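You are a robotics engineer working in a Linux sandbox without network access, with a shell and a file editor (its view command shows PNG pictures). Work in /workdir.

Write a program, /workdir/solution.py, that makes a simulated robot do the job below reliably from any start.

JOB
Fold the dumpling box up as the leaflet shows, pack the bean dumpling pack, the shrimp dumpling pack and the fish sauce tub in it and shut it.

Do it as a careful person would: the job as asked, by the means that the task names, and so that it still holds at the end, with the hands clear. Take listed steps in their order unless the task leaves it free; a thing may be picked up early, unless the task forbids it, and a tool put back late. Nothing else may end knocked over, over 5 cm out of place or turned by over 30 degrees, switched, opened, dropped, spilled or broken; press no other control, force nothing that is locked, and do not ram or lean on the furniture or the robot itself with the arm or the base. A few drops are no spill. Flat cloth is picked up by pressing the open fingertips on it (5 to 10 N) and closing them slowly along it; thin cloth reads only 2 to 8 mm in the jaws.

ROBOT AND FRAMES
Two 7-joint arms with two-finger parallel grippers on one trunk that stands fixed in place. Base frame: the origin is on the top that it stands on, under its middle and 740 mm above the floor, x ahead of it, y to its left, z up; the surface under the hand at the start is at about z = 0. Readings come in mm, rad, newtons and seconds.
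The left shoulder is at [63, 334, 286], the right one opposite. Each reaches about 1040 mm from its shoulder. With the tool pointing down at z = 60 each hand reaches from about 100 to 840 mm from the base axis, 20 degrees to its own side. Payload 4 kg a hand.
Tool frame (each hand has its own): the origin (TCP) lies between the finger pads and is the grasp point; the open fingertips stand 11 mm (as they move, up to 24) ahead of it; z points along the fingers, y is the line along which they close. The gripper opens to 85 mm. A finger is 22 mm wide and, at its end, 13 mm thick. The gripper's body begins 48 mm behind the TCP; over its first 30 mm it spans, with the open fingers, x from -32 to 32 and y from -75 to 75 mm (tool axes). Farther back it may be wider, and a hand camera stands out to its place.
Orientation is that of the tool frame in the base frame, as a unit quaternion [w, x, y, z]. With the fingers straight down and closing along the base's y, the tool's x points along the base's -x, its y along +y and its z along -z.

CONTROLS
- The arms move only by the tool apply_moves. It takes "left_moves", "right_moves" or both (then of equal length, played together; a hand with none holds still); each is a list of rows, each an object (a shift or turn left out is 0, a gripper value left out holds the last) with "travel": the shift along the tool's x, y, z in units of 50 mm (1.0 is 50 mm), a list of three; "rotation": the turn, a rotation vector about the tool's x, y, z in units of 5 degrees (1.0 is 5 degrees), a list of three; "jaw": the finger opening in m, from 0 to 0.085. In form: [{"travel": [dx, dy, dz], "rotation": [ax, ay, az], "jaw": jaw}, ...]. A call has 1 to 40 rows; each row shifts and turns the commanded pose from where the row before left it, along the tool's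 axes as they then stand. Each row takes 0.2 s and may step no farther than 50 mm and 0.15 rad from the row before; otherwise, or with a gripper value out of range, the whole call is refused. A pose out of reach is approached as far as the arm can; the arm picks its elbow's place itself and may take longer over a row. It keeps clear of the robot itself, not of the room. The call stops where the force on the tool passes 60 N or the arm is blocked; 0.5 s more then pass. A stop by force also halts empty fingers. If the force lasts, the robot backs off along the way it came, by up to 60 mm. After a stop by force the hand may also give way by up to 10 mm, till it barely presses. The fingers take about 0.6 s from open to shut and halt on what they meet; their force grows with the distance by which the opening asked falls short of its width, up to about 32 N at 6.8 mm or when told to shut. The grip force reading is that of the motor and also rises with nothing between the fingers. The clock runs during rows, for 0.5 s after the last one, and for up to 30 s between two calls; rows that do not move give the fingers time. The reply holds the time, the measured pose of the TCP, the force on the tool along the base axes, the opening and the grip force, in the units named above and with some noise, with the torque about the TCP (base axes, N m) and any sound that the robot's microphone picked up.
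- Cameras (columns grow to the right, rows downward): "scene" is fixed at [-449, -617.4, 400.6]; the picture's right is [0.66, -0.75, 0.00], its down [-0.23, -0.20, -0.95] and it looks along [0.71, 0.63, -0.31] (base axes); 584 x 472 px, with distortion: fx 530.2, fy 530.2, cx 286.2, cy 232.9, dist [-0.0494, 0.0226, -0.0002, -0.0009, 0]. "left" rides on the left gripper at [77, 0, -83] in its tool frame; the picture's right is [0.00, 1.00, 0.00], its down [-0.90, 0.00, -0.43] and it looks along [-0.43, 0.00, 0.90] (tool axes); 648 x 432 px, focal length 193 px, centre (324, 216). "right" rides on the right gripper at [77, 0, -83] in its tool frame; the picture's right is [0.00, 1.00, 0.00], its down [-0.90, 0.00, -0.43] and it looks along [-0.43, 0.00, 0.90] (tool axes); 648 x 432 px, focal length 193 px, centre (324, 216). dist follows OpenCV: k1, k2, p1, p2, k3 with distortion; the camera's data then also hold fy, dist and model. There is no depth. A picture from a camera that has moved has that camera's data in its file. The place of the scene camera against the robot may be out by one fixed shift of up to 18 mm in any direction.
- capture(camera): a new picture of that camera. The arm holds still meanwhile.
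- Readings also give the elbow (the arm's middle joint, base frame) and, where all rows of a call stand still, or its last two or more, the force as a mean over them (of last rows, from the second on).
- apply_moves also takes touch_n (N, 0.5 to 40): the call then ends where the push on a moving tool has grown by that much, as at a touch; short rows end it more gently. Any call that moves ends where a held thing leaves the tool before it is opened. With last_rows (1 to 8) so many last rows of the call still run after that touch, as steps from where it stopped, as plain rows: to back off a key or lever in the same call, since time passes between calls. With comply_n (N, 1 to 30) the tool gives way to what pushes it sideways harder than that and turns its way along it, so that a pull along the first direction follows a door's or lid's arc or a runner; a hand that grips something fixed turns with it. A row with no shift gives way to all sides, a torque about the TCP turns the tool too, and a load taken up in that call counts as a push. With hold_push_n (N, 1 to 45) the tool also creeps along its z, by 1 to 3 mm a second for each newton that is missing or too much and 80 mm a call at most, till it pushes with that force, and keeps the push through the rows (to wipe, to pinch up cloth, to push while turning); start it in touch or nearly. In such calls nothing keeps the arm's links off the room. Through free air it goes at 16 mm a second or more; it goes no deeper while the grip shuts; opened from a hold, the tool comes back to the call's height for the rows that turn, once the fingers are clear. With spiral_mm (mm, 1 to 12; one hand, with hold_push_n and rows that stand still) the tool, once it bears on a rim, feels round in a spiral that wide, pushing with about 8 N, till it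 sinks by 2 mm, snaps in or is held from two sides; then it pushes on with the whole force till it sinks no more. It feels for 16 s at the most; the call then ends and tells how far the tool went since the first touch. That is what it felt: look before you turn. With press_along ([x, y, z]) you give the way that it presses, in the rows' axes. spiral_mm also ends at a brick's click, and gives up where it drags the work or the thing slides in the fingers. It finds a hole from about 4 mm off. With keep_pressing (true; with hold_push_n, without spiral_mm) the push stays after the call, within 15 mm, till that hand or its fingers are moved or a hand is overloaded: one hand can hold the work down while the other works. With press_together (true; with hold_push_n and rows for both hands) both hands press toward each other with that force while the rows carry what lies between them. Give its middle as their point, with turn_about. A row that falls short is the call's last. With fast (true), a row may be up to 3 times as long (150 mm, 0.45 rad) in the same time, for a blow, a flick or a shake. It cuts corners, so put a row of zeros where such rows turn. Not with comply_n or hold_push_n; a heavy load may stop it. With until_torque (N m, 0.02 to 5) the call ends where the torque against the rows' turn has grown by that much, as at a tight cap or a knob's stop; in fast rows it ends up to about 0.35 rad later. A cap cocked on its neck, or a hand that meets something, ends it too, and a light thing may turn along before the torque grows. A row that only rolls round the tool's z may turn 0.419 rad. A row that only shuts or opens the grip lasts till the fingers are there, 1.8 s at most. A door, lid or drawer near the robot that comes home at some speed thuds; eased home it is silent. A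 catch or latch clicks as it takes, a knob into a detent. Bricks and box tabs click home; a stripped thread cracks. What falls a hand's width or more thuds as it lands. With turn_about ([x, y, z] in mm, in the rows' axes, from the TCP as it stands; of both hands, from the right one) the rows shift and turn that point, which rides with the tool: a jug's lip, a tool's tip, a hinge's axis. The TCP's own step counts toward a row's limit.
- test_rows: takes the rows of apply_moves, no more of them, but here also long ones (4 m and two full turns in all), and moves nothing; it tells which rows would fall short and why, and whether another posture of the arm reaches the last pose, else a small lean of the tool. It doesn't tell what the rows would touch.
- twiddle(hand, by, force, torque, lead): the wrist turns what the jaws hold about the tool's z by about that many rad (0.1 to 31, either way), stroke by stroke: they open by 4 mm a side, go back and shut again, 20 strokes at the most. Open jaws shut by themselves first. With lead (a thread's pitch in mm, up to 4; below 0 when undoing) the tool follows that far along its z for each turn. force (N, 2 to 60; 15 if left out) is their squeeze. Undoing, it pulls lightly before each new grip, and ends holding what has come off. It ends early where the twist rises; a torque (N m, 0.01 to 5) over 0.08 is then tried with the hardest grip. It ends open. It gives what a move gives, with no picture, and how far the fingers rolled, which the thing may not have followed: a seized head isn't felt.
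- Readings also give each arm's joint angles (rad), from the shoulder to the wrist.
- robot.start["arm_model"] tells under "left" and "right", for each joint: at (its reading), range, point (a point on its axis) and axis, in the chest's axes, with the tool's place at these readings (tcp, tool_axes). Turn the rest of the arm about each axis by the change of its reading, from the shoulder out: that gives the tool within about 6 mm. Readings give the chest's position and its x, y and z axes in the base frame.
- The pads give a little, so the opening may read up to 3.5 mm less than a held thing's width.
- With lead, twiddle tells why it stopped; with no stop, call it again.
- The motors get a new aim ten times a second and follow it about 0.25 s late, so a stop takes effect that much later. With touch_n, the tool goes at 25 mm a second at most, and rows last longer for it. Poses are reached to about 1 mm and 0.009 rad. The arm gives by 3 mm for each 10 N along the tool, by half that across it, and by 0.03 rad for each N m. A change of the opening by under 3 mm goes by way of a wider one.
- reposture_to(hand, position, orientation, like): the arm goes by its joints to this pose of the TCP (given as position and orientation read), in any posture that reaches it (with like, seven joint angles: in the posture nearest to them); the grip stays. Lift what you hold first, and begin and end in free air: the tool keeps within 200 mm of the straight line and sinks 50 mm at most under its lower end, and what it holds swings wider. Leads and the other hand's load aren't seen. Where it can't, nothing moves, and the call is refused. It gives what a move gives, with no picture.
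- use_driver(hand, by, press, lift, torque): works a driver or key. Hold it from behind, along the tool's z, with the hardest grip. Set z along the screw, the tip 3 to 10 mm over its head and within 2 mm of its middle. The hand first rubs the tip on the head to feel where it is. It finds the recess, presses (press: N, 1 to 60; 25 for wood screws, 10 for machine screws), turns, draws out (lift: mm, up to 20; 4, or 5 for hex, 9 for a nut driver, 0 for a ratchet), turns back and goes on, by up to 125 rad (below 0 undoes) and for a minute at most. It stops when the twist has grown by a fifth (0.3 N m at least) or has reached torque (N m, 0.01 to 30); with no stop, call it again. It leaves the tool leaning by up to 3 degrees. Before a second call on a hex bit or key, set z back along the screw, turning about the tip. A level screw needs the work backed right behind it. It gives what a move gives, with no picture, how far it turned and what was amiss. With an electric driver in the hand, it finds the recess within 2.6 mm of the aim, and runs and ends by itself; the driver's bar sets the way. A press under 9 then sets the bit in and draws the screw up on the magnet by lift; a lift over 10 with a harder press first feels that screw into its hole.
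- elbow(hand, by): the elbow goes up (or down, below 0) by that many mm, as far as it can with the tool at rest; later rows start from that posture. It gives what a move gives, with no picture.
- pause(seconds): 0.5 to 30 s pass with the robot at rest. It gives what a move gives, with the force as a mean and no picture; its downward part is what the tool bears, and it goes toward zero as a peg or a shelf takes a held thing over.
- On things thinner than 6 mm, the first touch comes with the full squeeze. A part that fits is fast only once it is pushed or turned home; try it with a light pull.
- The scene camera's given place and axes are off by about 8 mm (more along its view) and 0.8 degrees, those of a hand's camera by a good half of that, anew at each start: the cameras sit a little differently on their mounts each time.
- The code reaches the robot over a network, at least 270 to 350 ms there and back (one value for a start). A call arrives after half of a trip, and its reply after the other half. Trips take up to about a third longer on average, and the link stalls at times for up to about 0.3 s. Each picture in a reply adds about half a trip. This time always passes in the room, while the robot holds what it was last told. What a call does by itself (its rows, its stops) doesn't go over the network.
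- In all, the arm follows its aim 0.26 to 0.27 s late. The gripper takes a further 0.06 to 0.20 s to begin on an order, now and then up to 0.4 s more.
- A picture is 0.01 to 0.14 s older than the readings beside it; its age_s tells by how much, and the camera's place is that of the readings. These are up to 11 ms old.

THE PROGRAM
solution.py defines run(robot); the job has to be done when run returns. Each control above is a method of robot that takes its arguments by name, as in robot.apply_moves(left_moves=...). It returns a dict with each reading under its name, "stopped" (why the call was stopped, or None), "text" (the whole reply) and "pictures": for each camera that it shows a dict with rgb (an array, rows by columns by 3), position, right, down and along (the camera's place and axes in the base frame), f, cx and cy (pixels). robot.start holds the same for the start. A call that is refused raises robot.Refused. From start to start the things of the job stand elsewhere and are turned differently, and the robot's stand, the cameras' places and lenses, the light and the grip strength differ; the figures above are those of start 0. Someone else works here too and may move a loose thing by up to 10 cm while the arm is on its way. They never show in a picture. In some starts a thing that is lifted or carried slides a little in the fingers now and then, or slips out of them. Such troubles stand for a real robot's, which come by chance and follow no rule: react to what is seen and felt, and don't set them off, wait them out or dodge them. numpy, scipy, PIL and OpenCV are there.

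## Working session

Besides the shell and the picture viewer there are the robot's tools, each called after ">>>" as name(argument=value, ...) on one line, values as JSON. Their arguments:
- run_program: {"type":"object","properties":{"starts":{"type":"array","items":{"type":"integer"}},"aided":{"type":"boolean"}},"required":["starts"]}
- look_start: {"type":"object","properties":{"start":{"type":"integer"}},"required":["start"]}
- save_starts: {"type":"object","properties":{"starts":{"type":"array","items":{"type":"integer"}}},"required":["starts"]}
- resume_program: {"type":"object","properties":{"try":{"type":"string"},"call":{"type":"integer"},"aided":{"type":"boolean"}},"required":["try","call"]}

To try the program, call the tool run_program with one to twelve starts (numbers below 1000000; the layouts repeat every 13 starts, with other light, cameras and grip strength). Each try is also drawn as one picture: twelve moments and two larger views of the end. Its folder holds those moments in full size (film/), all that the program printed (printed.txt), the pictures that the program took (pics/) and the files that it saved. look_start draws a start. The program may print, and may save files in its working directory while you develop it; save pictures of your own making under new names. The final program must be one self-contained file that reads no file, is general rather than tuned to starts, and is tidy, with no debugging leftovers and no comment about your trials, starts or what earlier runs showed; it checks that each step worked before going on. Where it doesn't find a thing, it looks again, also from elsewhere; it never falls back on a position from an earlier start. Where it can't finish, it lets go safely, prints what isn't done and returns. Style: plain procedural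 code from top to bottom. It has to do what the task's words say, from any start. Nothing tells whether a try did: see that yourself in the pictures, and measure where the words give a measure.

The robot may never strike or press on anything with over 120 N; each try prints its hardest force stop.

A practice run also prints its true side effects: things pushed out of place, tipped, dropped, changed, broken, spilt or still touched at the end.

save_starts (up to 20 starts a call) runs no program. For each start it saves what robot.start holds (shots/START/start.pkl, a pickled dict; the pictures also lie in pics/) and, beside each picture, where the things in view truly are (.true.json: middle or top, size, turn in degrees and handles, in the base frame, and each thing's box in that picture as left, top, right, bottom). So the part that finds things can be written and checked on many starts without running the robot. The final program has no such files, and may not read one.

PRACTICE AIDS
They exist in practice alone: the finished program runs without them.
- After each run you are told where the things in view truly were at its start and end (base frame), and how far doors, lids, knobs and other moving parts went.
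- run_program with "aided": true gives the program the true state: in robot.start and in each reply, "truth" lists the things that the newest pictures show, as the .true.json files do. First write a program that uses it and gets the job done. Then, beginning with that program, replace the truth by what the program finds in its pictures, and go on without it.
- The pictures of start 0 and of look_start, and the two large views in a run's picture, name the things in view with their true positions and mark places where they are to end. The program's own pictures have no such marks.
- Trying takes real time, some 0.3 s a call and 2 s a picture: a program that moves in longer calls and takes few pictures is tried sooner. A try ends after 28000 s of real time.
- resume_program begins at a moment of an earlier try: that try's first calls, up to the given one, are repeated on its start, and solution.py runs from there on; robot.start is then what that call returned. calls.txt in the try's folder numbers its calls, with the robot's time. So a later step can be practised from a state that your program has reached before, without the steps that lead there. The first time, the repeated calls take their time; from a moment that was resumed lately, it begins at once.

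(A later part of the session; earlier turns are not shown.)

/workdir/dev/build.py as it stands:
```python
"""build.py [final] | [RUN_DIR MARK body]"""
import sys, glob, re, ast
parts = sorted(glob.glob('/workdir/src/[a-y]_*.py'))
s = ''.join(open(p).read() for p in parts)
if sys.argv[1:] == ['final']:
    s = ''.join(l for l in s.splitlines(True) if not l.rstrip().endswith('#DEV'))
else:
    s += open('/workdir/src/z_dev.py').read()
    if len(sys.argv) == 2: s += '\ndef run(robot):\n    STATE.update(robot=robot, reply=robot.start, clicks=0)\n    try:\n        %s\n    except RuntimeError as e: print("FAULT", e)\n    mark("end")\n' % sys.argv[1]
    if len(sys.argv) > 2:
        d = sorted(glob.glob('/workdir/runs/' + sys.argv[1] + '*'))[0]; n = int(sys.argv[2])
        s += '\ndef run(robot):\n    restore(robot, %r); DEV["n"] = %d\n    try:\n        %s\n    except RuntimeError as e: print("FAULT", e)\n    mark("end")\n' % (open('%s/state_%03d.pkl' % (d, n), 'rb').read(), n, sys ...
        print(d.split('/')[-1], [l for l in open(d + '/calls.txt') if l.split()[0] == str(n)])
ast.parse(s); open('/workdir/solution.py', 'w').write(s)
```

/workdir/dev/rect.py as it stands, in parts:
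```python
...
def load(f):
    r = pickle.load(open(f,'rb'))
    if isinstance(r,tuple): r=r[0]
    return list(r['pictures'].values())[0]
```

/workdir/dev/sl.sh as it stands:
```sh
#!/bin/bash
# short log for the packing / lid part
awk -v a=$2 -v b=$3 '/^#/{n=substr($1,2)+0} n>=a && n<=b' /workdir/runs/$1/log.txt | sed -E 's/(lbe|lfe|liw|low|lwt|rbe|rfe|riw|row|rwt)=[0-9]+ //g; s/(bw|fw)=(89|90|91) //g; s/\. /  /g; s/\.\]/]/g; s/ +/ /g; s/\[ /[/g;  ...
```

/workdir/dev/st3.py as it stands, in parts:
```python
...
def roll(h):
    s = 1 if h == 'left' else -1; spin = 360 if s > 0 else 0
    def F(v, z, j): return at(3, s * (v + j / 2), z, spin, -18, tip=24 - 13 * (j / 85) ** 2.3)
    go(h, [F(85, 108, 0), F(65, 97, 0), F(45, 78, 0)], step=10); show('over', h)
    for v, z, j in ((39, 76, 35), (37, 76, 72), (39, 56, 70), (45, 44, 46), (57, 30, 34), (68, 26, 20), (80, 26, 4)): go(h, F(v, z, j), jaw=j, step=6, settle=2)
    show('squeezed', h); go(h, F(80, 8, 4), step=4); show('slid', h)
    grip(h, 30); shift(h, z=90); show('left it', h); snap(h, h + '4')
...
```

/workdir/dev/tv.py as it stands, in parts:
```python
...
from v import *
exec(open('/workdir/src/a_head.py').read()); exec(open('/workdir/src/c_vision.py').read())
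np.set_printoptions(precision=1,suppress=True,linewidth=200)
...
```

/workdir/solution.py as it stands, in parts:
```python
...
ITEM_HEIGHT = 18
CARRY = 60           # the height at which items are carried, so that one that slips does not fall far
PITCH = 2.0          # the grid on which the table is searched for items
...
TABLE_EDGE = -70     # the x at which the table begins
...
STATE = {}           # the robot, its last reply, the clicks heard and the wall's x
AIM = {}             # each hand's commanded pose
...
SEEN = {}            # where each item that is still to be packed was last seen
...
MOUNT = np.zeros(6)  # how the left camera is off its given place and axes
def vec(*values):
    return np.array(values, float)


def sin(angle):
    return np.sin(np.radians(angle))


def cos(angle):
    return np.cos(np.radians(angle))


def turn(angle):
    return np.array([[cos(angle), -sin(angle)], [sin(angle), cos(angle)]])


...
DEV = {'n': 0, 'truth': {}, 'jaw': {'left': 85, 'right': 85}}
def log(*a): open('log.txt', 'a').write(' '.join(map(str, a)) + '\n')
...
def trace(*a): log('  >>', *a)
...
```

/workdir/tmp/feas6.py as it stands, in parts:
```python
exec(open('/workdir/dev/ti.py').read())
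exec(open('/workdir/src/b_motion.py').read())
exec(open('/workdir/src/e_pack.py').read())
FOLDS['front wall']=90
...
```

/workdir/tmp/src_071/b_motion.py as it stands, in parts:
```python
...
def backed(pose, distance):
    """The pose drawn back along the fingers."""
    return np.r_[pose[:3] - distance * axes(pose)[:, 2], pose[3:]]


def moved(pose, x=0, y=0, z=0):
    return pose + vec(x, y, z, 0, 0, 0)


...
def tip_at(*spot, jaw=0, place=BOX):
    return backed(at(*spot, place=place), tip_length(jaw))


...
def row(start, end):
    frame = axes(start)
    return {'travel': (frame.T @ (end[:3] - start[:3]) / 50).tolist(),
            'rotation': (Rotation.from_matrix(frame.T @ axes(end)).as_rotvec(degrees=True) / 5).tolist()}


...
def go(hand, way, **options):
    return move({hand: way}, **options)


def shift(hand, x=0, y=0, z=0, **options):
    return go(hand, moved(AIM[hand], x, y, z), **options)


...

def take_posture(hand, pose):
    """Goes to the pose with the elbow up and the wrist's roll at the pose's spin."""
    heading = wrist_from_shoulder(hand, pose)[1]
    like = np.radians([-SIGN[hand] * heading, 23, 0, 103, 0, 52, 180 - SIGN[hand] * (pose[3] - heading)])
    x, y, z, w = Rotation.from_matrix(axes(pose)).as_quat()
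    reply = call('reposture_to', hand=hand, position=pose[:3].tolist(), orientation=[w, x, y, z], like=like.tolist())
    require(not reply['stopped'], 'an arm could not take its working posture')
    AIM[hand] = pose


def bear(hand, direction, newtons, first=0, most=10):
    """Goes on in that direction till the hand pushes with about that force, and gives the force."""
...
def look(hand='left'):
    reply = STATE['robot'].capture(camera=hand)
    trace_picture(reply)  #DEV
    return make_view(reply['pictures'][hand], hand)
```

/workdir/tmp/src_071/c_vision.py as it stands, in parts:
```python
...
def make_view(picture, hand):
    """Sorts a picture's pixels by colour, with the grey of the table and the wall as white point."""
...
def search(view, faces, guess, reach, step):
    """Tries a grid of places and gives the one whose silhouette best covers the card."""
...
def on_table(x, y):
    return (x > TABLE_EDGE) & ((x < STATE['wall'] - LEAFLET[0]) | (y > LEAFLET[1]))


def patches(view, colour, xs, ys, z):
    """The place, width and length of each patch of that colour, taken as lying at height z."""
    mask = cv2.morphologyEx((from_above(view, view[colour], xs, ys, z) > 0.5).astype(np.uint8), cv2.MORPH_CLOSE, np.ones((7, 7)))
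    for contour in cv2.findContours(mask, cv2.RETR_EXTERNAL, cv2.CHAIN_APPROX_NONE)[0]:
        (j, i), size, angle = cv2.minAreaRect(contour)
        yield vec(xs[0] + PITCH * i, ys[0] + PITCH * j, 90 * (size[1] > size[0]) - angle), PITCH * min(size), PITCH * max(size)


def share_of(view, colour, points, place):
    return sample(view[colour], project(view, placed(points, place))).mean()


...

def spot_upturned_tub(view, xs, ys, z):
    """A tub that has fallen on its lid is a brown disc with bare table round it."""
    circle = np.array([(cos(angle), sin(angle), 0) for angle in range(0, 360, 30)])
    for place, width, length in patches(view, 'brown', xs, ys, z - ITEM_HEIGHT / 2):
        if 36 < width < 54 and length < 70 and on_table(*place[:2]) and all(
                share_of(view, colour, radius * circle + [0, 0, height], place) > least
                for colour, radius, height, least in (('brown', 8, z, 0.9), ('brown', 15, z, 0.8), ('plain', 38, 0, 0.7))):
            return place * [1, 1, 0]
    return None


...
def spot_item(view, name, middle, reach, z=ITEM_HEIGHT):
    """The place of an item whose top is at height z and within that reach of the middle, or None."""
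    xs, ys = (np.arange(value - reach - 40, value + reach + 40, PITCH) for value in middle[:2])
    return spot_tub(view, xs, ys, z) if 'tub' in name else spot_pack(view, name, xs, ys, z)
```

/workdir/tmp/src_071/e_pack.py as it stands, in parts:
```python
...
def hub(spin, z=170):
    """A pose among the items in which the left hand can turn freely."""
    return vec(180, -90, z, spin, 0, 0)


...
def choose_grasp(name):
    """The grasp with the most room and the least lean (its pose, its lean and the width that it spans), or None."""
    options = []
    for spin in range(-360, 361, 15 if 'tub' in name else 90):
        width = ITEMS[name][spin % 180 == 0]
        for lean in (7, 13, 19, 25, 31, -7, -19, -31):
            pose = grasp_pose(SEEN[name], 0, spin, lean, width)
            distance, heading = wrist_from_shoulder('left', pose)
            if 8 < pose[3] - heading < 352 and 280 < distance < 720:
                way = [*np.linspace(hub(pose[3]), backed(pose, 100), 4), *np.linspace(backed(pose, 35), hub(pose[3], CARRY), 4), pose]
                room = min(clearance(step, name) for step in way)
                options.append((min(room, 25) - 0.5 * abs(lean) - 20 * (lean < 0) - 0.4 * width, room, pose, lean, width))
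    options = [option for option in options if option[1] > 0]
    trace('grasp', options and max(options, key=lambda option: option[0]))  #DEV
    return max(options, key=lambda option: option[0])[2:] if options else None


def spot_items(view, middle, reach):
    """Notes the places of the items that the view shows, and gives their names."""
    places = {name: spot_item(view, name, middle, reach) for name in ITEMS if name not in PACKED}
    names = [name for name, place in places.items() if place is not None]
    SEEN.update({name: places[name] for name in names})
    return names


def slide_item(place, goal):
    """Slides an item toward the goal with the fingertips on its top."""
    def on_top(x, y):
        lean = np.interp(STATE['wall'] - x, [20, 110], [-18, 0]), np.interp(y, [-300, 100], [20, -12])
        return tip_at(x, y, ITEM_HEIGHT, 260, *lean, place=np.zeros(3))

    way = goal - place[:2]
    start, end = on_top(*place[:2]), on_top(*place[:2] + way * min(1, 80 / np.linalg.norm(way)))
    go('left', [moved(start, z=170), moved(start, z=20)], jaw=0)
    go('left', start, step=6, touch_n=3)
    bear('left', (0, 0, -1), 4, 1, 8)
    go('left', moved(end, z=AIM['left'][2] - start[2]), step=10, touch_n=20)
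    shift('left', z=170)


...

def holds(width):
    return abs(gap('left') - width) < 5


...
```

View /workdir/tmp/a.png

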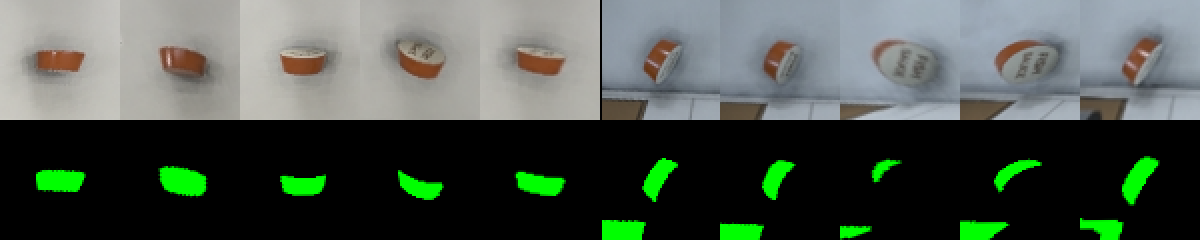

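```bash
cd /workdir && python3 - <<'E'
s=open('src/b_motion.py').read()
s=s.replace('''def take_posture(''','''def reachable(hand, way):
    """Whether the hand can go that way without meeting the robot itself."""
    way = [*np.linspace(AIM[hand], way[0], 4), *way[1:]]
    rows = [row(start, end) for start, end in zip(way, way[1:])]
    return 'fall short' not in STATE['robot'].test_rows(**{hand + '_moves': rows})['text']


def take_posture(''')
open('src/b_motion.py','w').write(s)

s=open('src/c_vision.py').read()
s=s.replace('''def spot_upturned_tub(view, xs, ys, z):
    """A tub that has fallen on its lid is a brown disc with bare table round it."""
    circle = np.array([(cos(angle), sin(angle), 0) for angle in range(0, 360, 30)])
    for place, width, length in patches(view, 'brown', xs, ys, z - ITEM_HEIGHT / 2):
        if 36 < width < 54 and length < 70 and on_table(*place[:2]) and all(
                share_of(view, colour, radius * circle + [0, 0, height], place) > least
''','''def circle_points(radius, z):
    return np.array([(radius * cos(angle), radius * sin(angle), z) for angle in range(0, 360, 30)])


def spot_tub_on_side(view):
    """A tub on its side is a brown strip that tapers toward its base. Gives its place, turned that way, or None."""
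    xs, ys = np.arange(TABLE_EDGE, STATE['wall'], PITCH), np.arange(-400, 270, PITCH)
    corners = np.array([(6, v, 25) for v in (-22, -19, -16, 16, 19, 22)])
    for place, width, length in patches(view, 'brown', xs, ys, 25):
        if 15 < width < 30 and 38 < length < 54 and on_table(*place[:2]) and share_of(view, 'plain', circle_points(40, 25), place) > 0.7:
            return min(place, place + [0, 0, 180], key=lambda turned: share_of(view, 'brown', corners, turned))
    return None


def spot_upturned_tub(view, xs, ys, z):
    """A tub that has fallen on its lid is a brown disc with bare table round it."""
    for place, width, length in patches(view, 'brown', xs, ys, z - ITEM_HEIGHT / 2):
        if 36 < width < 54 and length < 70 and on_table(*place[:2]) and all(
                share_of(view, colour, circle_points(radius, height), place) > least
''')
open('src/c_vision.py','w').write(s)

s=open('src/e_pack.py').read()
a=s.index("                options.append((min(room"); b=s.index("def spot_items")
s=s[:a]+'''                if room > 0:
                    options.append((min(room, 25) - 0.5 * abs(lean) - 20 * (lean < 0) - 0.4 * width, pose, lean, width))
    for score, pose, lean, width in sorted(options, key=lambda option: -option[0])[:12]:
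        if reachable('left', [hub(pose[3]), backed(pose, 100), pose, backed(pose, 35), hub(pose[3], CARRY)]):
            trace('grasp', score, pose, lean, width)  #DEV
            return pose, lean, width
    return None


'''+s[b:]
s=s.replace("for score, pose, lean, width in sorted","for _, pose, lean, width in sorted").replace("trace('grasp', score,","trace('grasp', _,")
a=s.index("def slide_item"); b=s.index("def holds")
s=s[:a]+'''def on_item(x, y):
    """The shut fingertips on top of an item, leaning away from the wall and the arms' bases."""
    lean = np.interp(STATE['wall'] - x, [20, 110], [-18, 0]), np.interp(y, [-300, 100], [20, -12])
    return tip_at(x, y, ITEM_HEIGHT, 260, *lean, place=np.zeros(3))


def slide_item(place, way):
    """Draws the top of an item along that way with the fingertips."""
    start, end = on_item(*place[:2]), on_item(*place[:2] + way)
    if not reachable('left', [moved(start, z=170), start, end]):
        return
    go('left', [moved(start, z=170), moved(start, z=40)], jaw=0)
    go('left', start, step=6, touch_n=3)
    bear('left', (0, 0, -1), 4, 1, 8)
    go('left', moved(end, z=AIM['left'][2] - start[2]), step=10, touch_n=20)
    shift('left', z=170)


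def find_item(name, attempt):
    """Looks for the item from several sides, beginning at another one with each attempt.

    Where there is no room for the jaws round it, it is first slid toward the open table. A tub that has fallen on its
    side is tipped back.
    """
    viewpoints = [(160, -140, 0), (170, -90, 90), (190, -200, 200), (270, 110, 200), (270, 110, 0)]
    for x, y, spin in np.roll(viewpoints, -attempt, 0):
        go('left', vec(x, y, 240, spin, 0, 0), jaw=85)
        view = look()
        if name in spot_items(view, (170, -80), 310):
            if choose_grasp(name):
                return True
            way = vec(150, np.clip(SEEN[name][1] - 60, -150, 120)) - SEEN[name][:2]
            slide_item(SEEN[name], way * min(1, 80 / np.linalg.norm(way)))
        elif 'tub' in name and attempt:
            place = spot_tub_on_side(view)
            trace('on side', place)  #DEV
            if place is not None:
                slide_item(place, turn(place[2]) @ [35, 0])
    return False


'''+s[b:]
open('src/e_pack.py','w').write(s)
E
python3 dev/build.py && cat > tmp/fp2.py <<'E'
import pickle,glob,numpy as np,cv2,sys,re
exec(open('/workdir/solution.py').read().split('import pickle, inspect')[0]); trace=lambda *a:0
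n=0; import collections; C=collections.Counter()
for d in sorted(glob.glob('/workdir/runs/05[56]*')+glob.glob('/workdir/runs/06[3-7]*')+glob.glob('/workdir/runs/07[0-2]*')):
    try: STATE['wall']=float(re.search(r'>> wall ([\d.]+)',open(d+'/log.txt').read()).group(1))
    except: continue
    k=0
    for f in sorted(glob.glob(d+'/p*.pkl')):
        r,F,B,M,w=pickle.load(open(f,'rb'))
        if 'find_item' not in w: continue
        t={t['name']:t for t in r['truth']}.get('fish sauce tub')
        MOUNT[:]=M; v=make_view(r['pictures']['left'],'left'); p=spot_tub_on_side(v); n+=1
        if t and 60<t['tilt']<120:
            k+=1
            if k<=5: print('SIDE',f[14:],t['centre'],t['yaw'],None if p is None else p.round())
        elif p is not None:
            near=t and np.linalg.norm(p[:2]-t['centre'][:2])<45
            lid=spot_item(v,'fish sauce tub',(170,-80),310) is not None
            C[bool(near),lid]+=1
            if not near or not lid: print('FP',f[14:],p.round(),t and (t['centre'],t['tilt']),lid)
print(n,C)
E
python3 tmp/fp2.py
```

```text
FP 064_start1021/p341.pkl [ 270. -376.    0.] ([183.0, 27.0, 9.0], 180) True
SIDE 066_start1040/p284.pkl [195.0, 0.0, 20.0] -80.0 [195.  -0.  -3.]
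SIDE 066_start1040/p286.pkl [195.0, 0.0, 20.0] -80.0 [196.   2.  -9.]
SIDE 066_start1040/p288.pkl [195.0, 0.0, 20.0] -80.0 [199.   2.   0.]
SIDE 066_start1040/p290.pkl [195.0, 0.0, 20.0] -80.0 [201.  -3. -17.]
SIDE 066_start1040/p292.pkl [195.0, 0.0, 20.0] -80.0 [198.  -1.  -9.]
SIDE 071_start1043/p284.pkl [236.0, -236.0, 20.0] -26.0 [ 233. -239.  237.]
SIDE 071_start1043/p286.pkl [236.0, -236.0, 20.0] -26.0 [ 233. -241.  241.]
SIDE 071_start1043/p288.pkl [236.0, -236.0, 20.0] -26.0 None
SIDE 071_start1043/p290.pkl [236.0, -236.0, 20.0] -26.0 [ 226. -241.  214.]
SIDE 071_start1043/p292.pkl [236.0, -236.0, 20.0] -26.0 [ 233. -239.  238.]
426 Counter({(False, True): 1})
```

```bash
cd /workdir && python3 - <<'E'
s=open('src/c_vision.py').read()
s=s.replace("""        if 15 < width < 30 and 38 < length < 54 and on_table(*place[:2]) and share_of(view, 'plain', circle_points(40, 25), place) > 0.7:
""","""        alone = on_table(place[0] + 20, place[1]) and share_of(view, 'plain', circle_points(40, 25), place) > 0.7
        if 15 < width < 30 and 38 < length < 54 and alone:
""")
open('src/c_vision.py','w').write(s)
E
python3 dev/build.py "get_ready(); find_blank(); feel_wall(); park_right_hand(); N = 'fish sauce tub'
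        def tub(): r = robot.capture(camera='left'); return [(t['centre'], t['tilt']) for t in r['truth'] if t['name'] == N]
        go('left', hub(180, 240))
        for spin, x, y in ((180, 150, -110), (90, 170, -100), (270, 190, -120), (135, 160, -100)):
            if not find_item(N, 0): print('lost'); break
            p = SEEN[N].copy(); p[2] = 0
            g = grasp_pose(p, 0, spin, -30, 44)
            if not reachable('left', [hub(spin), backed(g, 100), g]): print('no', spin); continue
            go('left', [hub(spin), backed(g, 100), backed(g, 30)], jaw=85); go('left', g, step=5, touch_n=4); grip('left', 36); shift('left', z=50)
            e = vec(x, y, 42, *grasp_pose(p, 0, spin, 42, 44)[3:])
            go('left', moved(e, z=40)); go('left', e, step=5, touch_n=2); grip('left', 60); go('left', backed(AIM['left'], 80)); go('left', hub(spin, 240)); print('laid', spin, tub())
            print('found', find_item(N, 1), tub())"
```

```text
(no output)
```

>>> run_program(starts=[1041,1052], aided=true)

```text
start 1041: the program ran to its end; ended at 138 s after 42 calls; force stops 0; side effects: sauce cup is still touched; picture: runs/075_start1041/film.png
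truly, at the start (base frame, mm): dumpling box middle [123.0, 165.0, 1.0], turned -99.0 degrees; bean dumpling pack middle [178.0, -255.0, 9.0], turned 60.0 degrees; dumpling box inside top [127.0, 164.0, 2.0], turned -99.0 degrees; shrimp dumpling pack middle [78.0, -226.0, 9.0], turned 120.0 degrees; fish sauce tub middle [164.0, -104.0, 9.0], turned -105.0 degrees; leaflet middle [355.0, -289.0, 133.0], turned -95.0 degrees; dumpling box tuck flap middle [377.0, 126.0, 1.0], turned to -0.0 degrees (shut 90.0, open 0.0); dumpling box lid middle [295.0, 138.0, 1.0], turned to -0.0 degrees (shut 90.0, open 0.0); dumpling box right lid wing middle [280.0, 36.0, 1.0], turned to 0.0 degrees (shut 90.0, open 0.0); dumpling box left lid wing middle [311.0, 240.0, 1.0], turned to 0.0 degrees (shut 90.0, open 0.0); dumpling box back wall middle [209.0, 151.0, 1.0], turned to -0.0 degrees (shut 90.0, open 0.0); dumpling box right back ear middle [191.0, 46.0, 1.0], turned to 0.0 degrees (shut 90.0, open 0.0); dumpling box left back ear middle [224.0, 258.0, 1.0], turned to 0.0 degrees (shut 90.0, open 0.0); dumpling box right outer wall middle [105.0, 46.0, 1.0], turned to -0.0 degrees (shut 90.0, open 0.0); dumpling box right wall top middle [99.0, 10.0, 1.0], turned to 0.0 degrees (shut 90.0, open 0.0); dumpling box left outer wall middle [141.0, 283.0, 1.0], turned to -0.0 degrees (shut 90.0, open 0.0)
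truly, at the end (base frame, mm): dumpling box middle [123.0, 165.0, 1.0], turned -99.0 degrees; bean dumpling pack middle [178.0, -255.0, 9.0], turned 60.0 degrees; dumpling box inside top [127.0, 164.0, 2.0], turned -99.0 degrees; shrimp dumpling pack middle [78.0, -226.0, 9.0], turned 120.0 degrees; fish sauce tub middle [162.0, -86.0, 63.0], turned -165.0 degrees; dumpling box right inner wall middle [94.0, -25.0, 1.0], turned to 0.0 degrees (shut 90.0, open 0.0); dumpling box right wall top middle [99.0, 10.0, 1.0], turned to 0.0 degrees (shut 90.0, open 0.0); dumpling box right back ear middle [191.0, 46.0, 1.0], turned to 0.0 degrees (shut 90.0, open 0.0); dumpling box right outer wall middle [105.0, 46.0, 1.0], turned to -0.0 degrees (shut 90.0, open 0.0); dumpling box right lid wing middle [280.0, 36.0, 1.0], turned to 0.0 degrees (shut 90.0, open 0.0); dumpling box back wall middle [209.0, 151.0, 1.0], turned to -0.0 degrees (shut 90.0, open 0.0); leaflet middle [361.0, -289.0, 133.0], turned -97.0 degrees; dumpling box lid middle [295.0, 138.0, 1.0], turned to -0.0 degrees (shut 90.0, open 0.0); dumpling box front wall middle [37.0, 178.0, 1.0], turned to 0.0 degrees (shut 90.0, open 0.0); dumpling box tuck flap middle [377.0, 126.0, 1.0], turned to -0.0 degrees (shut 90.0, open 0.0); cross slat middle [169.0, -585.0, 15.0], turned 0.0 degrees
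truly, parts that move: dumpling box tuck flap turns from 90 (shut) to 0 (open) degrees: -0 at the start, -0 to -0 on the way, -0 at the end; dumpling box lid turns from 90 (shut) to 0 (open) degrees: -0 at the start, -0 to -0 on the way, -0 at the end; dumpling box right lid wing turns from 90 (shut) to 0 (open) degrees: 0 at the start, 0 to 0 on the way, 0 at the end; dumpling box left lid wing turns from 90 (shut) to 0 (open) degrees: 0 at the start, 0 to 0 on the way, 0 at the end; dumpling box back wall turns from 90 (shut) to 0 (open) degrees: -0 at the start, -0 to -0 on the way, -0 at the end; dumpling box right back ear turns from 90 (shut) to 0 (open) degrees: 0 at the start, 0 to 0 on the way, 0 at the end; dumpling box left back ear turns from 90 (shut) to 0 (open) degrees: 0 at the start, 0 to 0 on the way, 0 at the end; dumpling box right outer wall turns from 90 (shut) to 0 (open) degrees: -0 at the start, -0 to -0 on the way, -0 at the end
laid 180 [([114.0, -97.0, 9.0], 0)]
found True [([114.0, -97.0, 9.0], 0)]
FAULT an arm could not go its way

start 1052: the program ran to its end; ended at 137 s after 42 calls; force stops 0; side effects: sauce cup is still touched; picture: runs/075_start1052/film.png
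truly, at the start (base frame, mm): dumpling box middle [103.0, 153.0, 1.0], turned -83.0 degrees; bean dumpling pack middle [156.0, -285.0, 9.0], turned -176.0 degrees; dumpling box inside top [107.0, 154.0, 2.0], turned -83.0 degrees; shrimp dumpling pack middle [110.0, -155.0, 9.0], turned -179.0 degrees; fish sauce tub middle [203.0, -127.0, 9.0], turned 0.0 degrees; leaflet middle [387.0, -228.0, 133.0], turned -89.0 degrees; dumpling box tuck flap middle [358.0, 185.0, 1.0], turned to -0.0 degrees (shut 90.0, open 0.0); dumpling box lid middle [276.0, 175.0, 1.0], turned to -0.0 degrees (shut 90.0, open 0.0); dumpling box right lid wing middle [289.0, 73.0, 1.0], turned to 0.0 degrees (shut 90.0, open 0.0); dumpling box left lid wing middle [263.0, 277.0, 1.0], turned to 0.0 degrees (shut 90.0, open 0.0); dumpling box back wall middle [190.0, 164.0, 1.0], turned to -0.0 degrees (shut 90.0, open 0.0); dumpling box right back ear middle [202.0, 58.0, 1.0], turned to 0.0 degrees (shut 90.0, open 0.0); dumpling box left back ear middle [175.0, 270.0, 1.0], turned to 0.0 degrees (shut 90.0, open 0.0); dumpling box right inner wall middle [127.0, -37.0, 1.0], turned to 0.0 degrees (shut 90.0, open 0.0); dumpling box right outer wall middle [118.0, 34.0, 1.0], turned to -0.0 degrees (shut 90.0, open 0.0); dumpling box right wall top middle [123.0, -2.0, 1.0], turned to 0.0 degrees (shut 90.0, open 0.0)
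truly, at the end (base frame, mm): dumpling box middle [103.0, 153.0, 1.0], turned -83.0 degrees; bean dumpling pack middle [156.0, -285.0, 9.0], turned -176.0 degrees; dumpling box inside top [107.0, 154.0, 2.0], turned -83.0 degrees; shrimp dumpling pack middle [110.0, -156.0, 9.0], turned -179.0 degrees; fish sauce tub middle [164.0, -86.0, 64.0], turned 1.0 degrees; dumpling box right inner wall middle [127.0, -37.0, 1.0], turned to 0.0 degrees (shut 90.0, open 0.0); dumpling box right wall top middle [123.0, -2.0, 1.0], turned to 0.0 degrees (shut 90.0, open 0.0); dumpling box right outer wall middle [118.0, 34.0, 1.0], turned to -0.0 degrees (shut 90.0, open 0.0); dumpling box right back ear middle [202.0, 58.0, 1.0], turned to 0.0 degrees (shut 90.0, open 0.0); dumpling box right lid wing middle [289.0, 73.0, 1.0], turned to 0.0 degrees (shut 90.0, open 0.0); leaflet middle [387.0, -228.0, 133.0], turned -89.0 degrees; dumpling box back wall middle [190.0, 164.0, 1.0], turned to -0.0 degrees (shut 90.0, open 0.0); dumpling box front wall middle [17.0, 142.0, 1.0], turned to 0.0 degrees (shut 90.0, open 0.0); dumpling box lid middle [276.0, 175.0, 1.0], turned to -0.0 degrees (shut 90.0, open 0.0); dumpling box tuck flap middle [358.0, 185.0, 1.0], turned to -0.0 degrees (shut 90.0, open 0.0); cross slat middle [169.0, -585.0, 15.0], turned 0.0 degrees
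truly, parts that move: dumpling box tuck flap turns from 90 (shut) to 0 (open) degrees: -0 at the start, -0 to -0 on the way, -0 at the end; dumpling box lid turns from 90 (shut) to 0 (open) degrees: -0 at the start, -0 to -0 on the way, -0 at the end; dumpling box right lid wing turns from 90 (shut) to 0 (open) degrees: 0 at the start, 0 to 0 on the way, 0 at the end; dumpling box left lid wing turns from 90 (shut) to 0 (open) degrees: 0 at the start, 0 to 0 on the way, 0 at the end; dumpling box back wall turns from 90 (shut) to 0 (open) degrees: -0 at the start, -0 to -0 on the way, -0 at the end; dumpling box right back ear turns from 90 (shut) to 0 (open) degrees: 0 at the start, 0 to 0 on the way, 0 at the end; dumpling box left back ear turns from 90 (shut) to 0 (open) degrees: 0 at the start, 0 to 0 on the way, 0 at the end; dumpling box right inner wall turns from 90 (shut) to 0 (open) degrees: 0 at the start, 0 to 0 on the way, 0 at the end
laid 180 [([105.0, -106.0, 9.0], 0)]
found True [([105.0, -106.0, 9.0], 0)]
FAULT an arm could not go its way
```

```bash
cd /workdir && python3 dev/build.py "get_ready(); find_blank(); feel_wall(); park_right_hand(); N = 'fish sauce tub'
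        def tub(): r = robot.capture(camera='left'); return [(t['centre'], t['tilt']) for t in r['truth'] if t['name'] == N]
        go('left', hub(180, 240))
        for spin, x, y in ((90, 190, -110), (60, 180, -100), (135, 200, -120), (110, 180, -90)):
            if not find_item(N, 0): print('lost'); break
            p = SEEN[N].copy(); p[2] = 0
            g = grasp_pose(p, 0, 270, 33, 44); e = vec(x, y, 36, *grasp_pose(p, 0, spin, -54, 44)[3:])
            if not reachable('left', [hub(270), backed(g, 100), g, hub(270), hub(spin), e]): print('no', spin); continue
            go('left', [hub(270), backed(g, 100), backed(g, 30)], jaw=85); go('left', g, step=5, touch_n=4); grip('left', 36); shift('left', z=80)
            go('left', [hub(270), hub(spin), moved(e, z=40)]); go('left', moved(e, z=-10), step=5, touch_n=2); grip('left', 60); go('left', backed(AIM['left'], 80)); go('left', hub(spin, 240)); print('laid', spin, tub())
            print('found', find_item(N, 1), tub())"
```

```text
(no output)
```

>>> run_program(starts=[1041], aided=true)

```text
start 1041: the program ran to its end; ended at 102 s after 25 calls; force stops 0; side effects: sauce cup is still touched; picture: runs/076_start1041/film.png
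truly, at the start (base frame, mm): dumpling box middle [123.0, 165.0, 1.0], turned -99.0 degrees; bean dumpling pack middle [178.0, -255.0, 9.0], turned 60.0 degrees; dumpling box inside top [127.0, 164.0, 2.0], turned -99.0 degrees; shrimp dumpling pack middle [78.0, -226.0, 9.0], turned 120.0 degrees; fish sauce tub middle [164.0, -104.0, 9.0], turned -105.0 degrees; leaflet middle [355.0, -289.0, 133.0], turned -95.0 degrees; dumpling box tuck flap middle [377.0, 126.0, 1.0], turned to -0.0 degrees (shut 90.0, open 0.0); dumpling box lid middle [295.0, 138.0, 1.0], turned to -0.0 degrees (shut 90.0, open 0.0); dumpling box right lid wing middle [280.0, 36.0, 1.0], turned to 0.0 degrees (shut 90.0, open 0.0); dumpling box left lid wing middle [311.0, 240.0, 1.0], turned to 0.0 degrees (shut 90.0, open 0.0); dumpling box back wall middle [209.0, 151.0, 1.0], turned to -0.0 degrees (shut 90.0, open 0.0); dumpling box right back ear middle [191.0, 46.0, 1.0], turned to 0.0 degrees (shut 90.0, open 0.0); dumpling box left back ear middle [224.0, 258.0, 1.0], turned to 0.0 degrees (shut 90.0, open 0.0); dumpling box right outer wall middle [105.0, 46.0, 1.0], turned to -0.0 degrees (shut 90.0, open 0.0); dumpling box right wall top middle [99.0, 10.0, 1.0], turned to 0.0 degrees (shut 90.0, open 0.0); dumpling box left outer wall middle [141.0, 283.0, 1.0], turned to -0.0 degrees (shut 90.0, open 0.0)
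truly, at the end (base frame, mm): dumpling box middle [123.0, 165.0, 1.0], turned -99.0 degrees; bean dumpling pack middle [178.0, -255.0, 9.0], turned 60.0 degrees; dumpling box inside top [127.0, 164.0, 2.0], turned -99.0 degrees; shrimp dumpling pack middle [78.0, -226.0, 9.0], turned 120.0 degrees; fish sauce tub middle [173.0, -106.0, 113.0], turned 70.0 degrees; dumpling box right inner wall middle [94.0, -25.0, 1.0], turned to 0.0 degrees (shut 90.0, open 0.0); dumpling box right wall top middle [99.0, 10.0, 1.0], turned to 0.0 degrees (shut 90.0, open 0.0); dumpling box right back ear middle [191.0, 46.0, 1.0], turned to 0.0 degrees (shut 90.0, open 0.0); dumpling box right outer wall middle [105.0, 46.0, 1.0], turned to -0.0 degrees (shut 90.0, open 0.0); dumpling box right lid wing middle [280.0, 36.0, 1.0], turned to 0.0 degrees (shut 90.0, open 0.0); leaflet middle [355.0, -289.0, 133.0], turned -95.0 degrees; dumpling box right front ear middle [22.0, 72.0, 1.0], turned to -0.0 degrees (shut 90.0, open 0.0); dumpling box back wall middle [209.0, 151.0, 1.0], turned to -0.0 degrees (shut 90.0, open 0.0); dumpling box lid middle [295.0, 138.0, 1.0], turned to -0.0 degrees (shut 90.0, open 0.0); dumpling box tuck flap middle [377.0, 126.0, 1.0], turned to -0.0 degrees (shut 90.0, open 0.0); dumpling box front wall middle [37.0, 178.0, 1.0], turned to 0.0 degrees (shut 90.0, open 0.0)
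truly, parts that move: dumpling box tuck flap turns from 90 (shut) to 0 (open) degrees: -0 at the start, -0 to -0 on the way, -0 at the end; dumpling box lid turns from 90 (shut) to 0 (open) degrees: -0 at the start, -0 to -0 on the way, -0 at the end; dumpling box right lid wing turns from 90 (shut) to 0 (open) degrees: 0 at the start, 0 to 0 on the way, 0 at the end; dumpling box left lid wing turns from 90 (shut) to 0 (open) degrees: 0 at the start, 0 to 0 on the way, 0 at the end; dumpling box back wall turns from 90 (shut) to 0 (open) degrees: -0 at the start, -0 to -0 on the way, -0 at the end; dumpling box right back ear turns from 90 (shut) to 0 (open) degrees: 0 at the start, 0 to 0 on the way, 0 at the end; dumpling box left back ear turns from 90 (shut) to 0 (open) degrees: 0 at the start, 0 to 0 on the way, 0 at the end; dumpling box right outer wall turns from 90 (shut) to 0 (open) degrees: -0 at the start, -0 to -0 on the way, -0 at the end
FAULT an arm could not go its way
```

```bash
cd /workdir && tail -5 runs/076_start1041/log.txt | cut -c1-420; tail -3 runs/075_start1052/log.txt | cut -c1-420; n=$(grep -c . runs/071_start1043/calls.txt); grep MARK runs/066_start1040/log.txt | tr '\n' ' '; dev/sl.sh 066_start1040 268 277 200 | grep -v ">>"
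```

```text
#21 t89 grip  B[123. 165.   1.] y-9 t0 | l [  77.3 -247.7   27.1] e[-0.8  0.1  0. ] F[ 0.1 -0.1  0.4] g43.5 
#22 t91   B[123. 165.   1.] y-9 t0 | l [  78.9 -247.3  108.3] e[1.1 0.2 1.2] F[-0.2 -0.2  0.1] g43.5 
WRIST  left [ 190. -110.   76.   90.    0.   54.] x 190 d 231..478
#23 t102   B[123. 165.   1.] y-9 t0 | l [  90.  -253.3  134.4] e[-16.7  11.1  58.4] F[-0.1  0.7  0.7] g43.2 ELB[437.2 173.6 396.3] ['the left upper arm leant on something, up to 84 N', 'stopped in row 33 (left hand): the arm was blocked (upper arm on something outside); the commanded pose is now']
MARK 23 end
#34 t133   B[103. 153.   1.] y7 t0 | l [ -28.6 -247.5   77.6] e[-0.2 -0.3 -0.3] F[-0.1  0.  -0.1] g44.0 
#35 t137   B[103. 153.   1.] y7 t0 | l [  29.4 -258.9   82.1] e[-5.5  0.5  0.1] F[-0.4 -0.6 -0.2] g44.0 ['left hand out of reach, approached as far as the arm can: row 9 (row 9: the arm would meet the other arm; shor']
MARK 35 end
MARK 0 get_ready MARK 4 find_blank MARK 10 feel_wall MARK 13 clear_blank MARK 15 drag_blank MARK 40 crease_back_ears MARK 89 raise_back_wall MARK 104 raise_front_wall MARK 133 fold_front_ears MARK 149 fold_sides MARK 202 pack_items MARK 365 fault #268 PIC pack_items/pack_item/pick_up ('bean', [444.0, 350.0, 11.0], 173.0, 0) ('shri', [448.0, 350.0, 28.0], -7.0, 0) ('fish', [193.0, 48.0, 9.0], 161.0, 0)
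#269 pick_up B[445 348 1] y0 t0 | l [-260.1 -304.1 70.5] e[-0.5 1.5 0] F[-0.1 0.1 -0.7] g85.1 
#270 pick_up B[445 348 1] y0 t0 | l [-254.8 -302.1 26.3] e[0.8 -0.3 0.5] F[-0.1 -0.1 -0.1] g85.1 
#271 grip B[445 348 1] y0 t0 | l [-254.8 -302.1 26.4] e[0.5 -0.2 0.4] F[-0.2 0.2 1.5] g43.7 
#272 pick_up B[445 348 1] y0 t0 | l [-257.6 -304.8 60.4] e[0.6 0.2 -0.5] F[0.2 0 -0.3] g43.7 
#273 pick_up B[445 348 1] y0 t0 | l [-266.9 -437.6 59.6] e[0.8 0.3 -0.4] F[-0.1 -0.4 -0.1] g43.7 
#274 pack_item B[445 348 1] y0 t0 | l [-76.8 -172.5 119.1] e[-0.9 2 -0.9] F[-0.2 0 -0.2] g43.7 
#275 fake B[445 348 1] y0 t0 | l [-257.6 -347.1 99.4] e[-0.5 0.9 -0.6] F[0 -0.4 -0.7] g43.7 
DROP (190, 0, 100, 200)
#276 grip B[445 348 1] y0 t0 | l [-257.6 -347.1 99.4] e[-0.3 0.5 -0.4] F[-0.2 0 -0.1] g50.1 
#277 fake B[445 348 1] y0 t0 | l [-74.6 -173.3 119.5] e[1.3 1.2 -0.5] F[-0.3 0.4 0.3] g50.1 
```

```bash
cd /workdir && python3 dev/build.py "get_ready(); find_blank(); feel_wall(); park_right_hand(); N = 'fish sauce tub'
        def tub(): r = robot.capture(camera='left'); return [(t['centre'], t['tilt']) for t in r['truth'] if t['name'] == N]
        go('left', hub(180, 240))
        for spin, x, y in ((180, 195, -140), (200, 190, -100), (170, 200, -150), (215, 190, -70)):
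            if not find_item(N, 0): print('lost'); break
            p = SEEN[N].copy(); p[2] = 0
            g = grasp_pose(p, 0, 0, 33, 44); e = vec(x, y, 36, *grasp_pose(p, 0, spin, -54, 44)[3:])
            if not reachable('left', [hub(0), backed(g, 100), g, hub(0), hub(90), hub(spin), e]): print('no', spin); continue
            go('left', [hub(0), backed(g, 100), backed(g, 30)], jaw=85); go('left', g, step=5, touch_n=4); grip('left', 36); shift('left', z=80)
            go('left', [hub(0), hub(spin), moved(e, z=40)]); go('left', moved(e, z=-10), step=5, touch_n=2); grip('left', 60); go('left', backed(AIM['left'], 40)); shift('left', z=50); go('left', hub(spin, 240)); print('laid', spin, tub())
            print('found', find_item(N, 1), tub())"
```

```text
(no output)
```

>>> run_program(starts=[1041], aided=true)

```text
start 1041: the program ran to its end; ended at 241 s after 81 calls; force stops 0; side effects: none; picture: runs/077_start1041/film.png
truly, at the start (base frame, mm): dumpling box middle [123.0, 165.0, 1.0], turned -99.0 degrees; bean dumpling pack middle [178.0, -255.0, 9.0], turned 60.0 degrees; dumpling box inside top [127.0, 164.0, 2.0], turned -99.0 degrees; shrimp dumpling pack middle [78.0, -226.0, 9.0], turned 120.0 degrees; fish sauce tub middle [164.0, -104.0, 9.0], turned -105.0 degrees; leaflet middle [355.0, -289.0, 133.0], turned -95.0 degrees; dumpling box tuck flap middle [377.0, 126.0, 1.0], turned to -0.0 degrees (shut 90.0, open 0.0); dumpling box lid middle [295.0, 138.0, 1.0], turned to -0.0 degrees (shut 90.0, open 0.0); dumpling box right lid wing middle [280.0, 36.0, 1.0], turned to 0.0 degrees (shut 90.0, open 0.0); dumpling box left lid wing middle [311.0, 240.0, 1.0], turned to 0.0 degrees (shut 90.0, open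 0.0); dumpling box back wall middle [209.0, 151.0, 1.0], turned to -0.0 degrees (shut 90.0, open 0.0); dumpling box right back ear middle [191.0, 46.0, 1.0], turned to 0.0 degrees (shut 90.0, open 0.0); dumpling box left back ear middle [224.0, 258.0, 1.0], turned to 0.0 degrees (shut 90.0, open 0.0); dumpling box right outer wall middle [105.0, 46.0, 1.0], turned to -0.0 degrees (shut 90.0, open 0.0); dumpling box right wall top middle [99.0, 10.0, 1.0], turned to 0.0 degrees (shut 90.0, open 0.0); dumpling box left outer wall middle [141.0, 283.0, 1.0], turned to -0.0 degrees (shut 90.0, open 0.0)
truly, at the end (base frame, mm): dumpling box middle [123.0, 165.0, 1.0], turned -99.0 degrees; bean dumpling pack middle [178.0, -255.0, 9.0], turned 60.0 degrees; dumpling box inside top [127.0, 164.0, 2.0], turned -99.0 degrees; shrimp dumpling pack middle [78.0, -226.0, 9.0], turned 120.0 degrees; fish sauce tub middle [89.0, -13.0, 11.0], turned -169.0 degrees; dumpling box lid middle [295.0, 138.0, 1.0], turned to -0.0 degrees (shut 90.0, open 0.0); dumpling box right lid wing middle [280.0, 36.0, 1.0], turned to -0.0 degrees (shut 90.0, open 0.0); dumpling box back wall middle [209.0, 151.0, 1.0], turned to -0.0 degrees (shut 90.0, open 0.0); dumpling box right back ear middle [191.0, 46.0, 1.0], turned to -0.0 degrees (shut 90.0, open 0.0); dumpling box tuck flap middle [377.0, 126.0, 1.0], turned to 0.0 degrees (shut 90.0, open 0.0); dumpling box left lid wing middle [311.0, 240.0, 1.0], turned to 0.0 degrees (shut 90.0, open 0.0); dumpling box left back ear middle [224.0, 258.0, 1.0], turned to 0.0 degrees (shut 90.0, open 0.0); dumpling box right outer wall middle [105.0, 46.0, 1.0], turned to -0.0 degrees (shut 90.0, open 0.0); dumpling box right wall top middle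 [99.0, 10.0, 1.0], turned to -0.0 degrees (shut 90.0, open 0.0); dumpling box left outer wall middle [141.0, 283.0, 1.0], turned to 0.0 degrees (shut 90.0, open 0.0); dumpling box right inner wall middle [94.0, -25.0, 1.0], turned to 0.0 degrees (shut 90.0, open 0.0)
truly, parts that move: dumpling box tuck flap turns from 90 (shut) to 0 (open) degrees: -0 at the start, -0 to -0 on the way, 0 at the end; dumpling box lid turns from 90 (shut) to 0 (open) degrees: -0 at the start, -0 to -0 on the way, -0 at the end; dumpling box right lid wing turns from 90 (shut) to 0 (open) degrees: 0 at the start, 0 to 0 on the way, -0 at the end; dumpling box left lid wing turns from 90 (shut) to 0 (open) degrees: 0 at the start, 0 to 0 on the way, 0 at the end; dumpling box back wall turns from 90 (shut) to 0 (open) degrees: -0 at the start, -0 to -0 on the way, -0 at the end; dumpling box right back ear turns from 90 (shut) to 0 (open) degrees: 0 at the start, 0 to 0 on the way, -0 at the end; dumpling box left back ear turns from 90 (shut) to 0 (open) degrees: 0 at the start, 0 to 0 on the way, 0 at the end; dumpling box right outer wall turns from 90 (shut) to 0 (open) degrees: -0 at the start, -0 to -0 on the way, -0 at the end
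laid 180 [([216.0, -136.0, 20.0], 79)]
found True [([231.0, -139.0, 9.0], 0)]
laid 200 [([89.0, -13.0, 11.0], 180)]
found False [([89.0, -13.0, 11.0], 180)]
lost
```

```bash
cd /workdir && python3 dev/build.py "get_ready(); STATE['wall'] = 499; park_right_hand(); go('left', vec(160, -140, 240, 0, 0, 0)); N = 'bean dumpling pack'
        for cx, cy, angles, radii in ((60, -330, (-40, -10, 20, 50, 80, 110, 140), (78, 95)), (-5, 0, (-110, -80, -50, -10, 40), (80, 100))):
            for r in radii:
                out = []
                for a in angles:
                    s = ''
                    for yaw in (0, 45, 90):
                        SEEN[N] = vec(cx + r * cos(a), cy + r * sin(a), a + yaw)
                        s += 'G' if choose_grasp(N) else '-'
                    way = vec(150, np.clip(SEEN[N][1] - 60, -150, 120)) - SEEN[N][:2]; way = way * min(1, 80 / np.linalg.norm(way))
                    st, en = on_item(*SEEN[N][:2]), on_item(*SEEN[N][:2] + way)
                    out.append('%d:%s%s' % (a, s, 'S' if reachable('left', [moved(st, z=170), st, en]) else '!'))
                print(cx, cy, r, *out)"
```

```text
(no output)
```

>>> run_program(starts=[1041])

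```text
start 1041: the program ran to its end; ended at 79 s after 85 calls; force stops 0; side effects: none; picture: runs/078_start1041/film.png
truly, at the start (base frame, mm): dumpling box middle [123.0, 165.0, 1.0], turned -99.0 degrees; bean dumpling pack middle [178.0, -255.0, 9.0], turned 60.0 degrees; dumpling box inside top [127.0, 164.0, 2.0], turned -99.0 degrees; shrimp dumpling pack middle [78.0, -226.0, 9.0], turned 120.0 degrees; fish sauce tub middle [164.0, -104.0, 9.0], turned -105.0 degrees; leaflet middle [355.0, -289.0, 133.0], turned -95.0 degrees; dumpling box tuck flap middle [377.0, 126.0, 1.0], turned to -0.0 degrees (shut 90.0, open 0.0); dumpling box lid middle [295.0, 138.0, 1.0], turned to -0.0 degrees (shut 90.0, open 0.0); dumpling box right lid wing middle [280.0, 36.0, 1.0], turned to 0.0 degrees (shut 90.0, open 0.0); dumpling box left lid wing middle [311.0, 240.0, 1.0], turned to 0.0 degrees (shut 90.0, open 0.0); dumpling box back wall middle [209.0, 151.0, 1.0], turned to -0.0 degrees (shut 90.0, open 0.0); dumpling box right back ear middle [191.0, 46.0, 1.0], turned to 0.0 degrees (shut 90.0, open 0.0); dumpling box left back ear middle [224.0, 258.0, 1.0], turned to 0.0 degrees (shut 90.0, open 0.0); dumpling box right outer wall middle [105.0, 46.0, 1.0], turned to -0.0 degrees (shut 90.0, open 0.0); dumpling box right wall top middle [99.0, 10.0, 1.0], turned to 0.0 degrees (shut 90.0, open 0.0); dumpling box left outer wall middle [141.0, 283.0, 1.0], turned to -0.0 degrees (shut 90.0, open 0.0)
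truly, at the end (base frame, mm): dumpling box middle [123.0, 165.0, 1.0], turned -99.0 degrees; bean dumpling pack middle [178.0, -255.0, 9.0], turned 60.0 degrees; dumpling box inside top [127.0, 164.0, 2.0], turned -99.0 degrees; shrimp dumpling pack middle [78.0, -226.0, 9.0], turned 120.0 degrees; fish sauce tub middle [164.0, -104.0, 9.0], turned -105.0 degrees; dumpling box right inner wall middle [94.0, -25.0, 1.0], turned to 0.0 degrees (shut 90.0, open 0.0); leaflet middle [355.0, -289.0, 133.0], turned -95.0 degrees; dumpling box right wall top middle [99.0, 10.0, 1.0], turned to 0.0 degrees (shut 90.0, open 0.0); dumpling box right back ear middle [191.0, 46.0, 1.0], turned to 0.0 degrees (shut 90.0, open 0.0); dumpling box right outer wall middle [105.0, 46.0, 1.0], turned to -0.0 degrees (shut 90.0, open 0.0); dumpling box right lid wing middle [280.0, 36.0, 1.0], turned to 0.0 degrees (shut 90.0, open 0.0); dumpling box right front ear middle [22.0, 72.0, 1.0], turned to -0.0 degrees (shut 90.0, open 0.0); cross slat middle [169.0, -585.0, 15.0], turned 0.0 degrees; cross slat middle [169.0, -641.0, 15.0], turned 0.0 degrees; dumpling box back wall middle [209.0, 151.0, 1.0], turned to -0.0 degrees (shut 90.0, open 0.0); cross slat middle [169.0, -697.0, 15.0], turned 0.0 degrees
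truly, parts that move: dumpling box tuck flap turns from 90 (shut) to 0 (open) degrees: -0 at the start, -0 to -0 on the way, -0 at the end; dumpling box lid turns from 90 (shut) to 0 (open) degrees: -0 at the start, -0 to -0 on the way, -0 at the end; dumpling box right lid wing turns from 90 (shut) to 0 (open) degrees: 0 at the start, 0 to 0 on the way, 0 at the end; dumpling box left lid wing turns from 90 (shut) to 0 (open) degrees: 0 at the start, 0 to 0 on the way, 0 at the end; dumpling box back wall turns from 90 (shut) to 0 (open) degrees: -0 at the start, -0 to -0 on the way, -0 at the end; dumpling box right back ear turns from 90 (shut) to 0 (open) degrees: 0 at the start, 0 to 0 on the way, 0 at the end; dumpling box left back ear turns from 90 (shut) to 0 (open) degrees: 0 at the start, 0 to 0 on the way, 0 at the end; dumpling box right outer wall turns from 90 (shut) to 0 (open) degrees: -0 at the start, -0 to -0 on the way, -0 at the end
60 -330 78 -40:---! -10:-GG! 20:GGG! 50:G-G! 80:G-G! 110:GGG! 140:G-G!
60 -330 95 -40:---! -10:GGG! 20:GGG! 50:GGG! 80:GGGS 110:GGG! 140:GGG!
-5 0 80 -110:G-G! -80:G-G! -50:G-G! -10:G-G! 40:---!
-5 0 100 -110:GGG! -80:GGG! -50:GGG! -10:GGG! 40:---S
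```

```bash
cd /workdir
python3 dev/build.py "get_ready(); STATE['wall'] = 499; park_right_hand(); go('left', vec(160, -140, 240, 0, 0, 0)); grip('left', 0)
        def pose(x, y, k, spin):
            return tip_at(x, y, ITEM_HEIGHT, spin, k * np.interp(x, [110, 200], [1, 0]), np.interp(y, [-300, 100], [20, -12]), place=np.zeros(3))
        for k, spin in ((0, 260), (20, 260), (20, 200)):
          for cx, cy, angles, radii in ((60, -330, (-60, -40, -10, 20, 50, 80, 110, 140), (78, 95)), (-5, 0, (-110, -80, -50, -10, 30), (85,))):
            for r in radii:
                out = []
                for a in angles:
                    p = vec(cx + r * cos(a), cy + r * sin(a))
                    way = vec(150, np.clip(p[1] - 60, -150, 120)) - p; way = way * min(1, 80 / np.linalg.norm(way))
                    st, en = pose(*p, k, spin), pose(*p + way, k, spin)
                    out.append('%d:%s%s' % (a, 'S' if reachable('left', [hub(spin, 200), backed(moved(st, z=40), 100), moved(st, z=40), st]) else '!', 'S' if reachable('left', [hub(spin, 200), backed(moved(st, z=40), 100), moved(st, z=40), st, en, backed(en, 140)]) else '!'))
                print(k, spin, cx, cy, r, *out)"
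```

```text
(no output)
```

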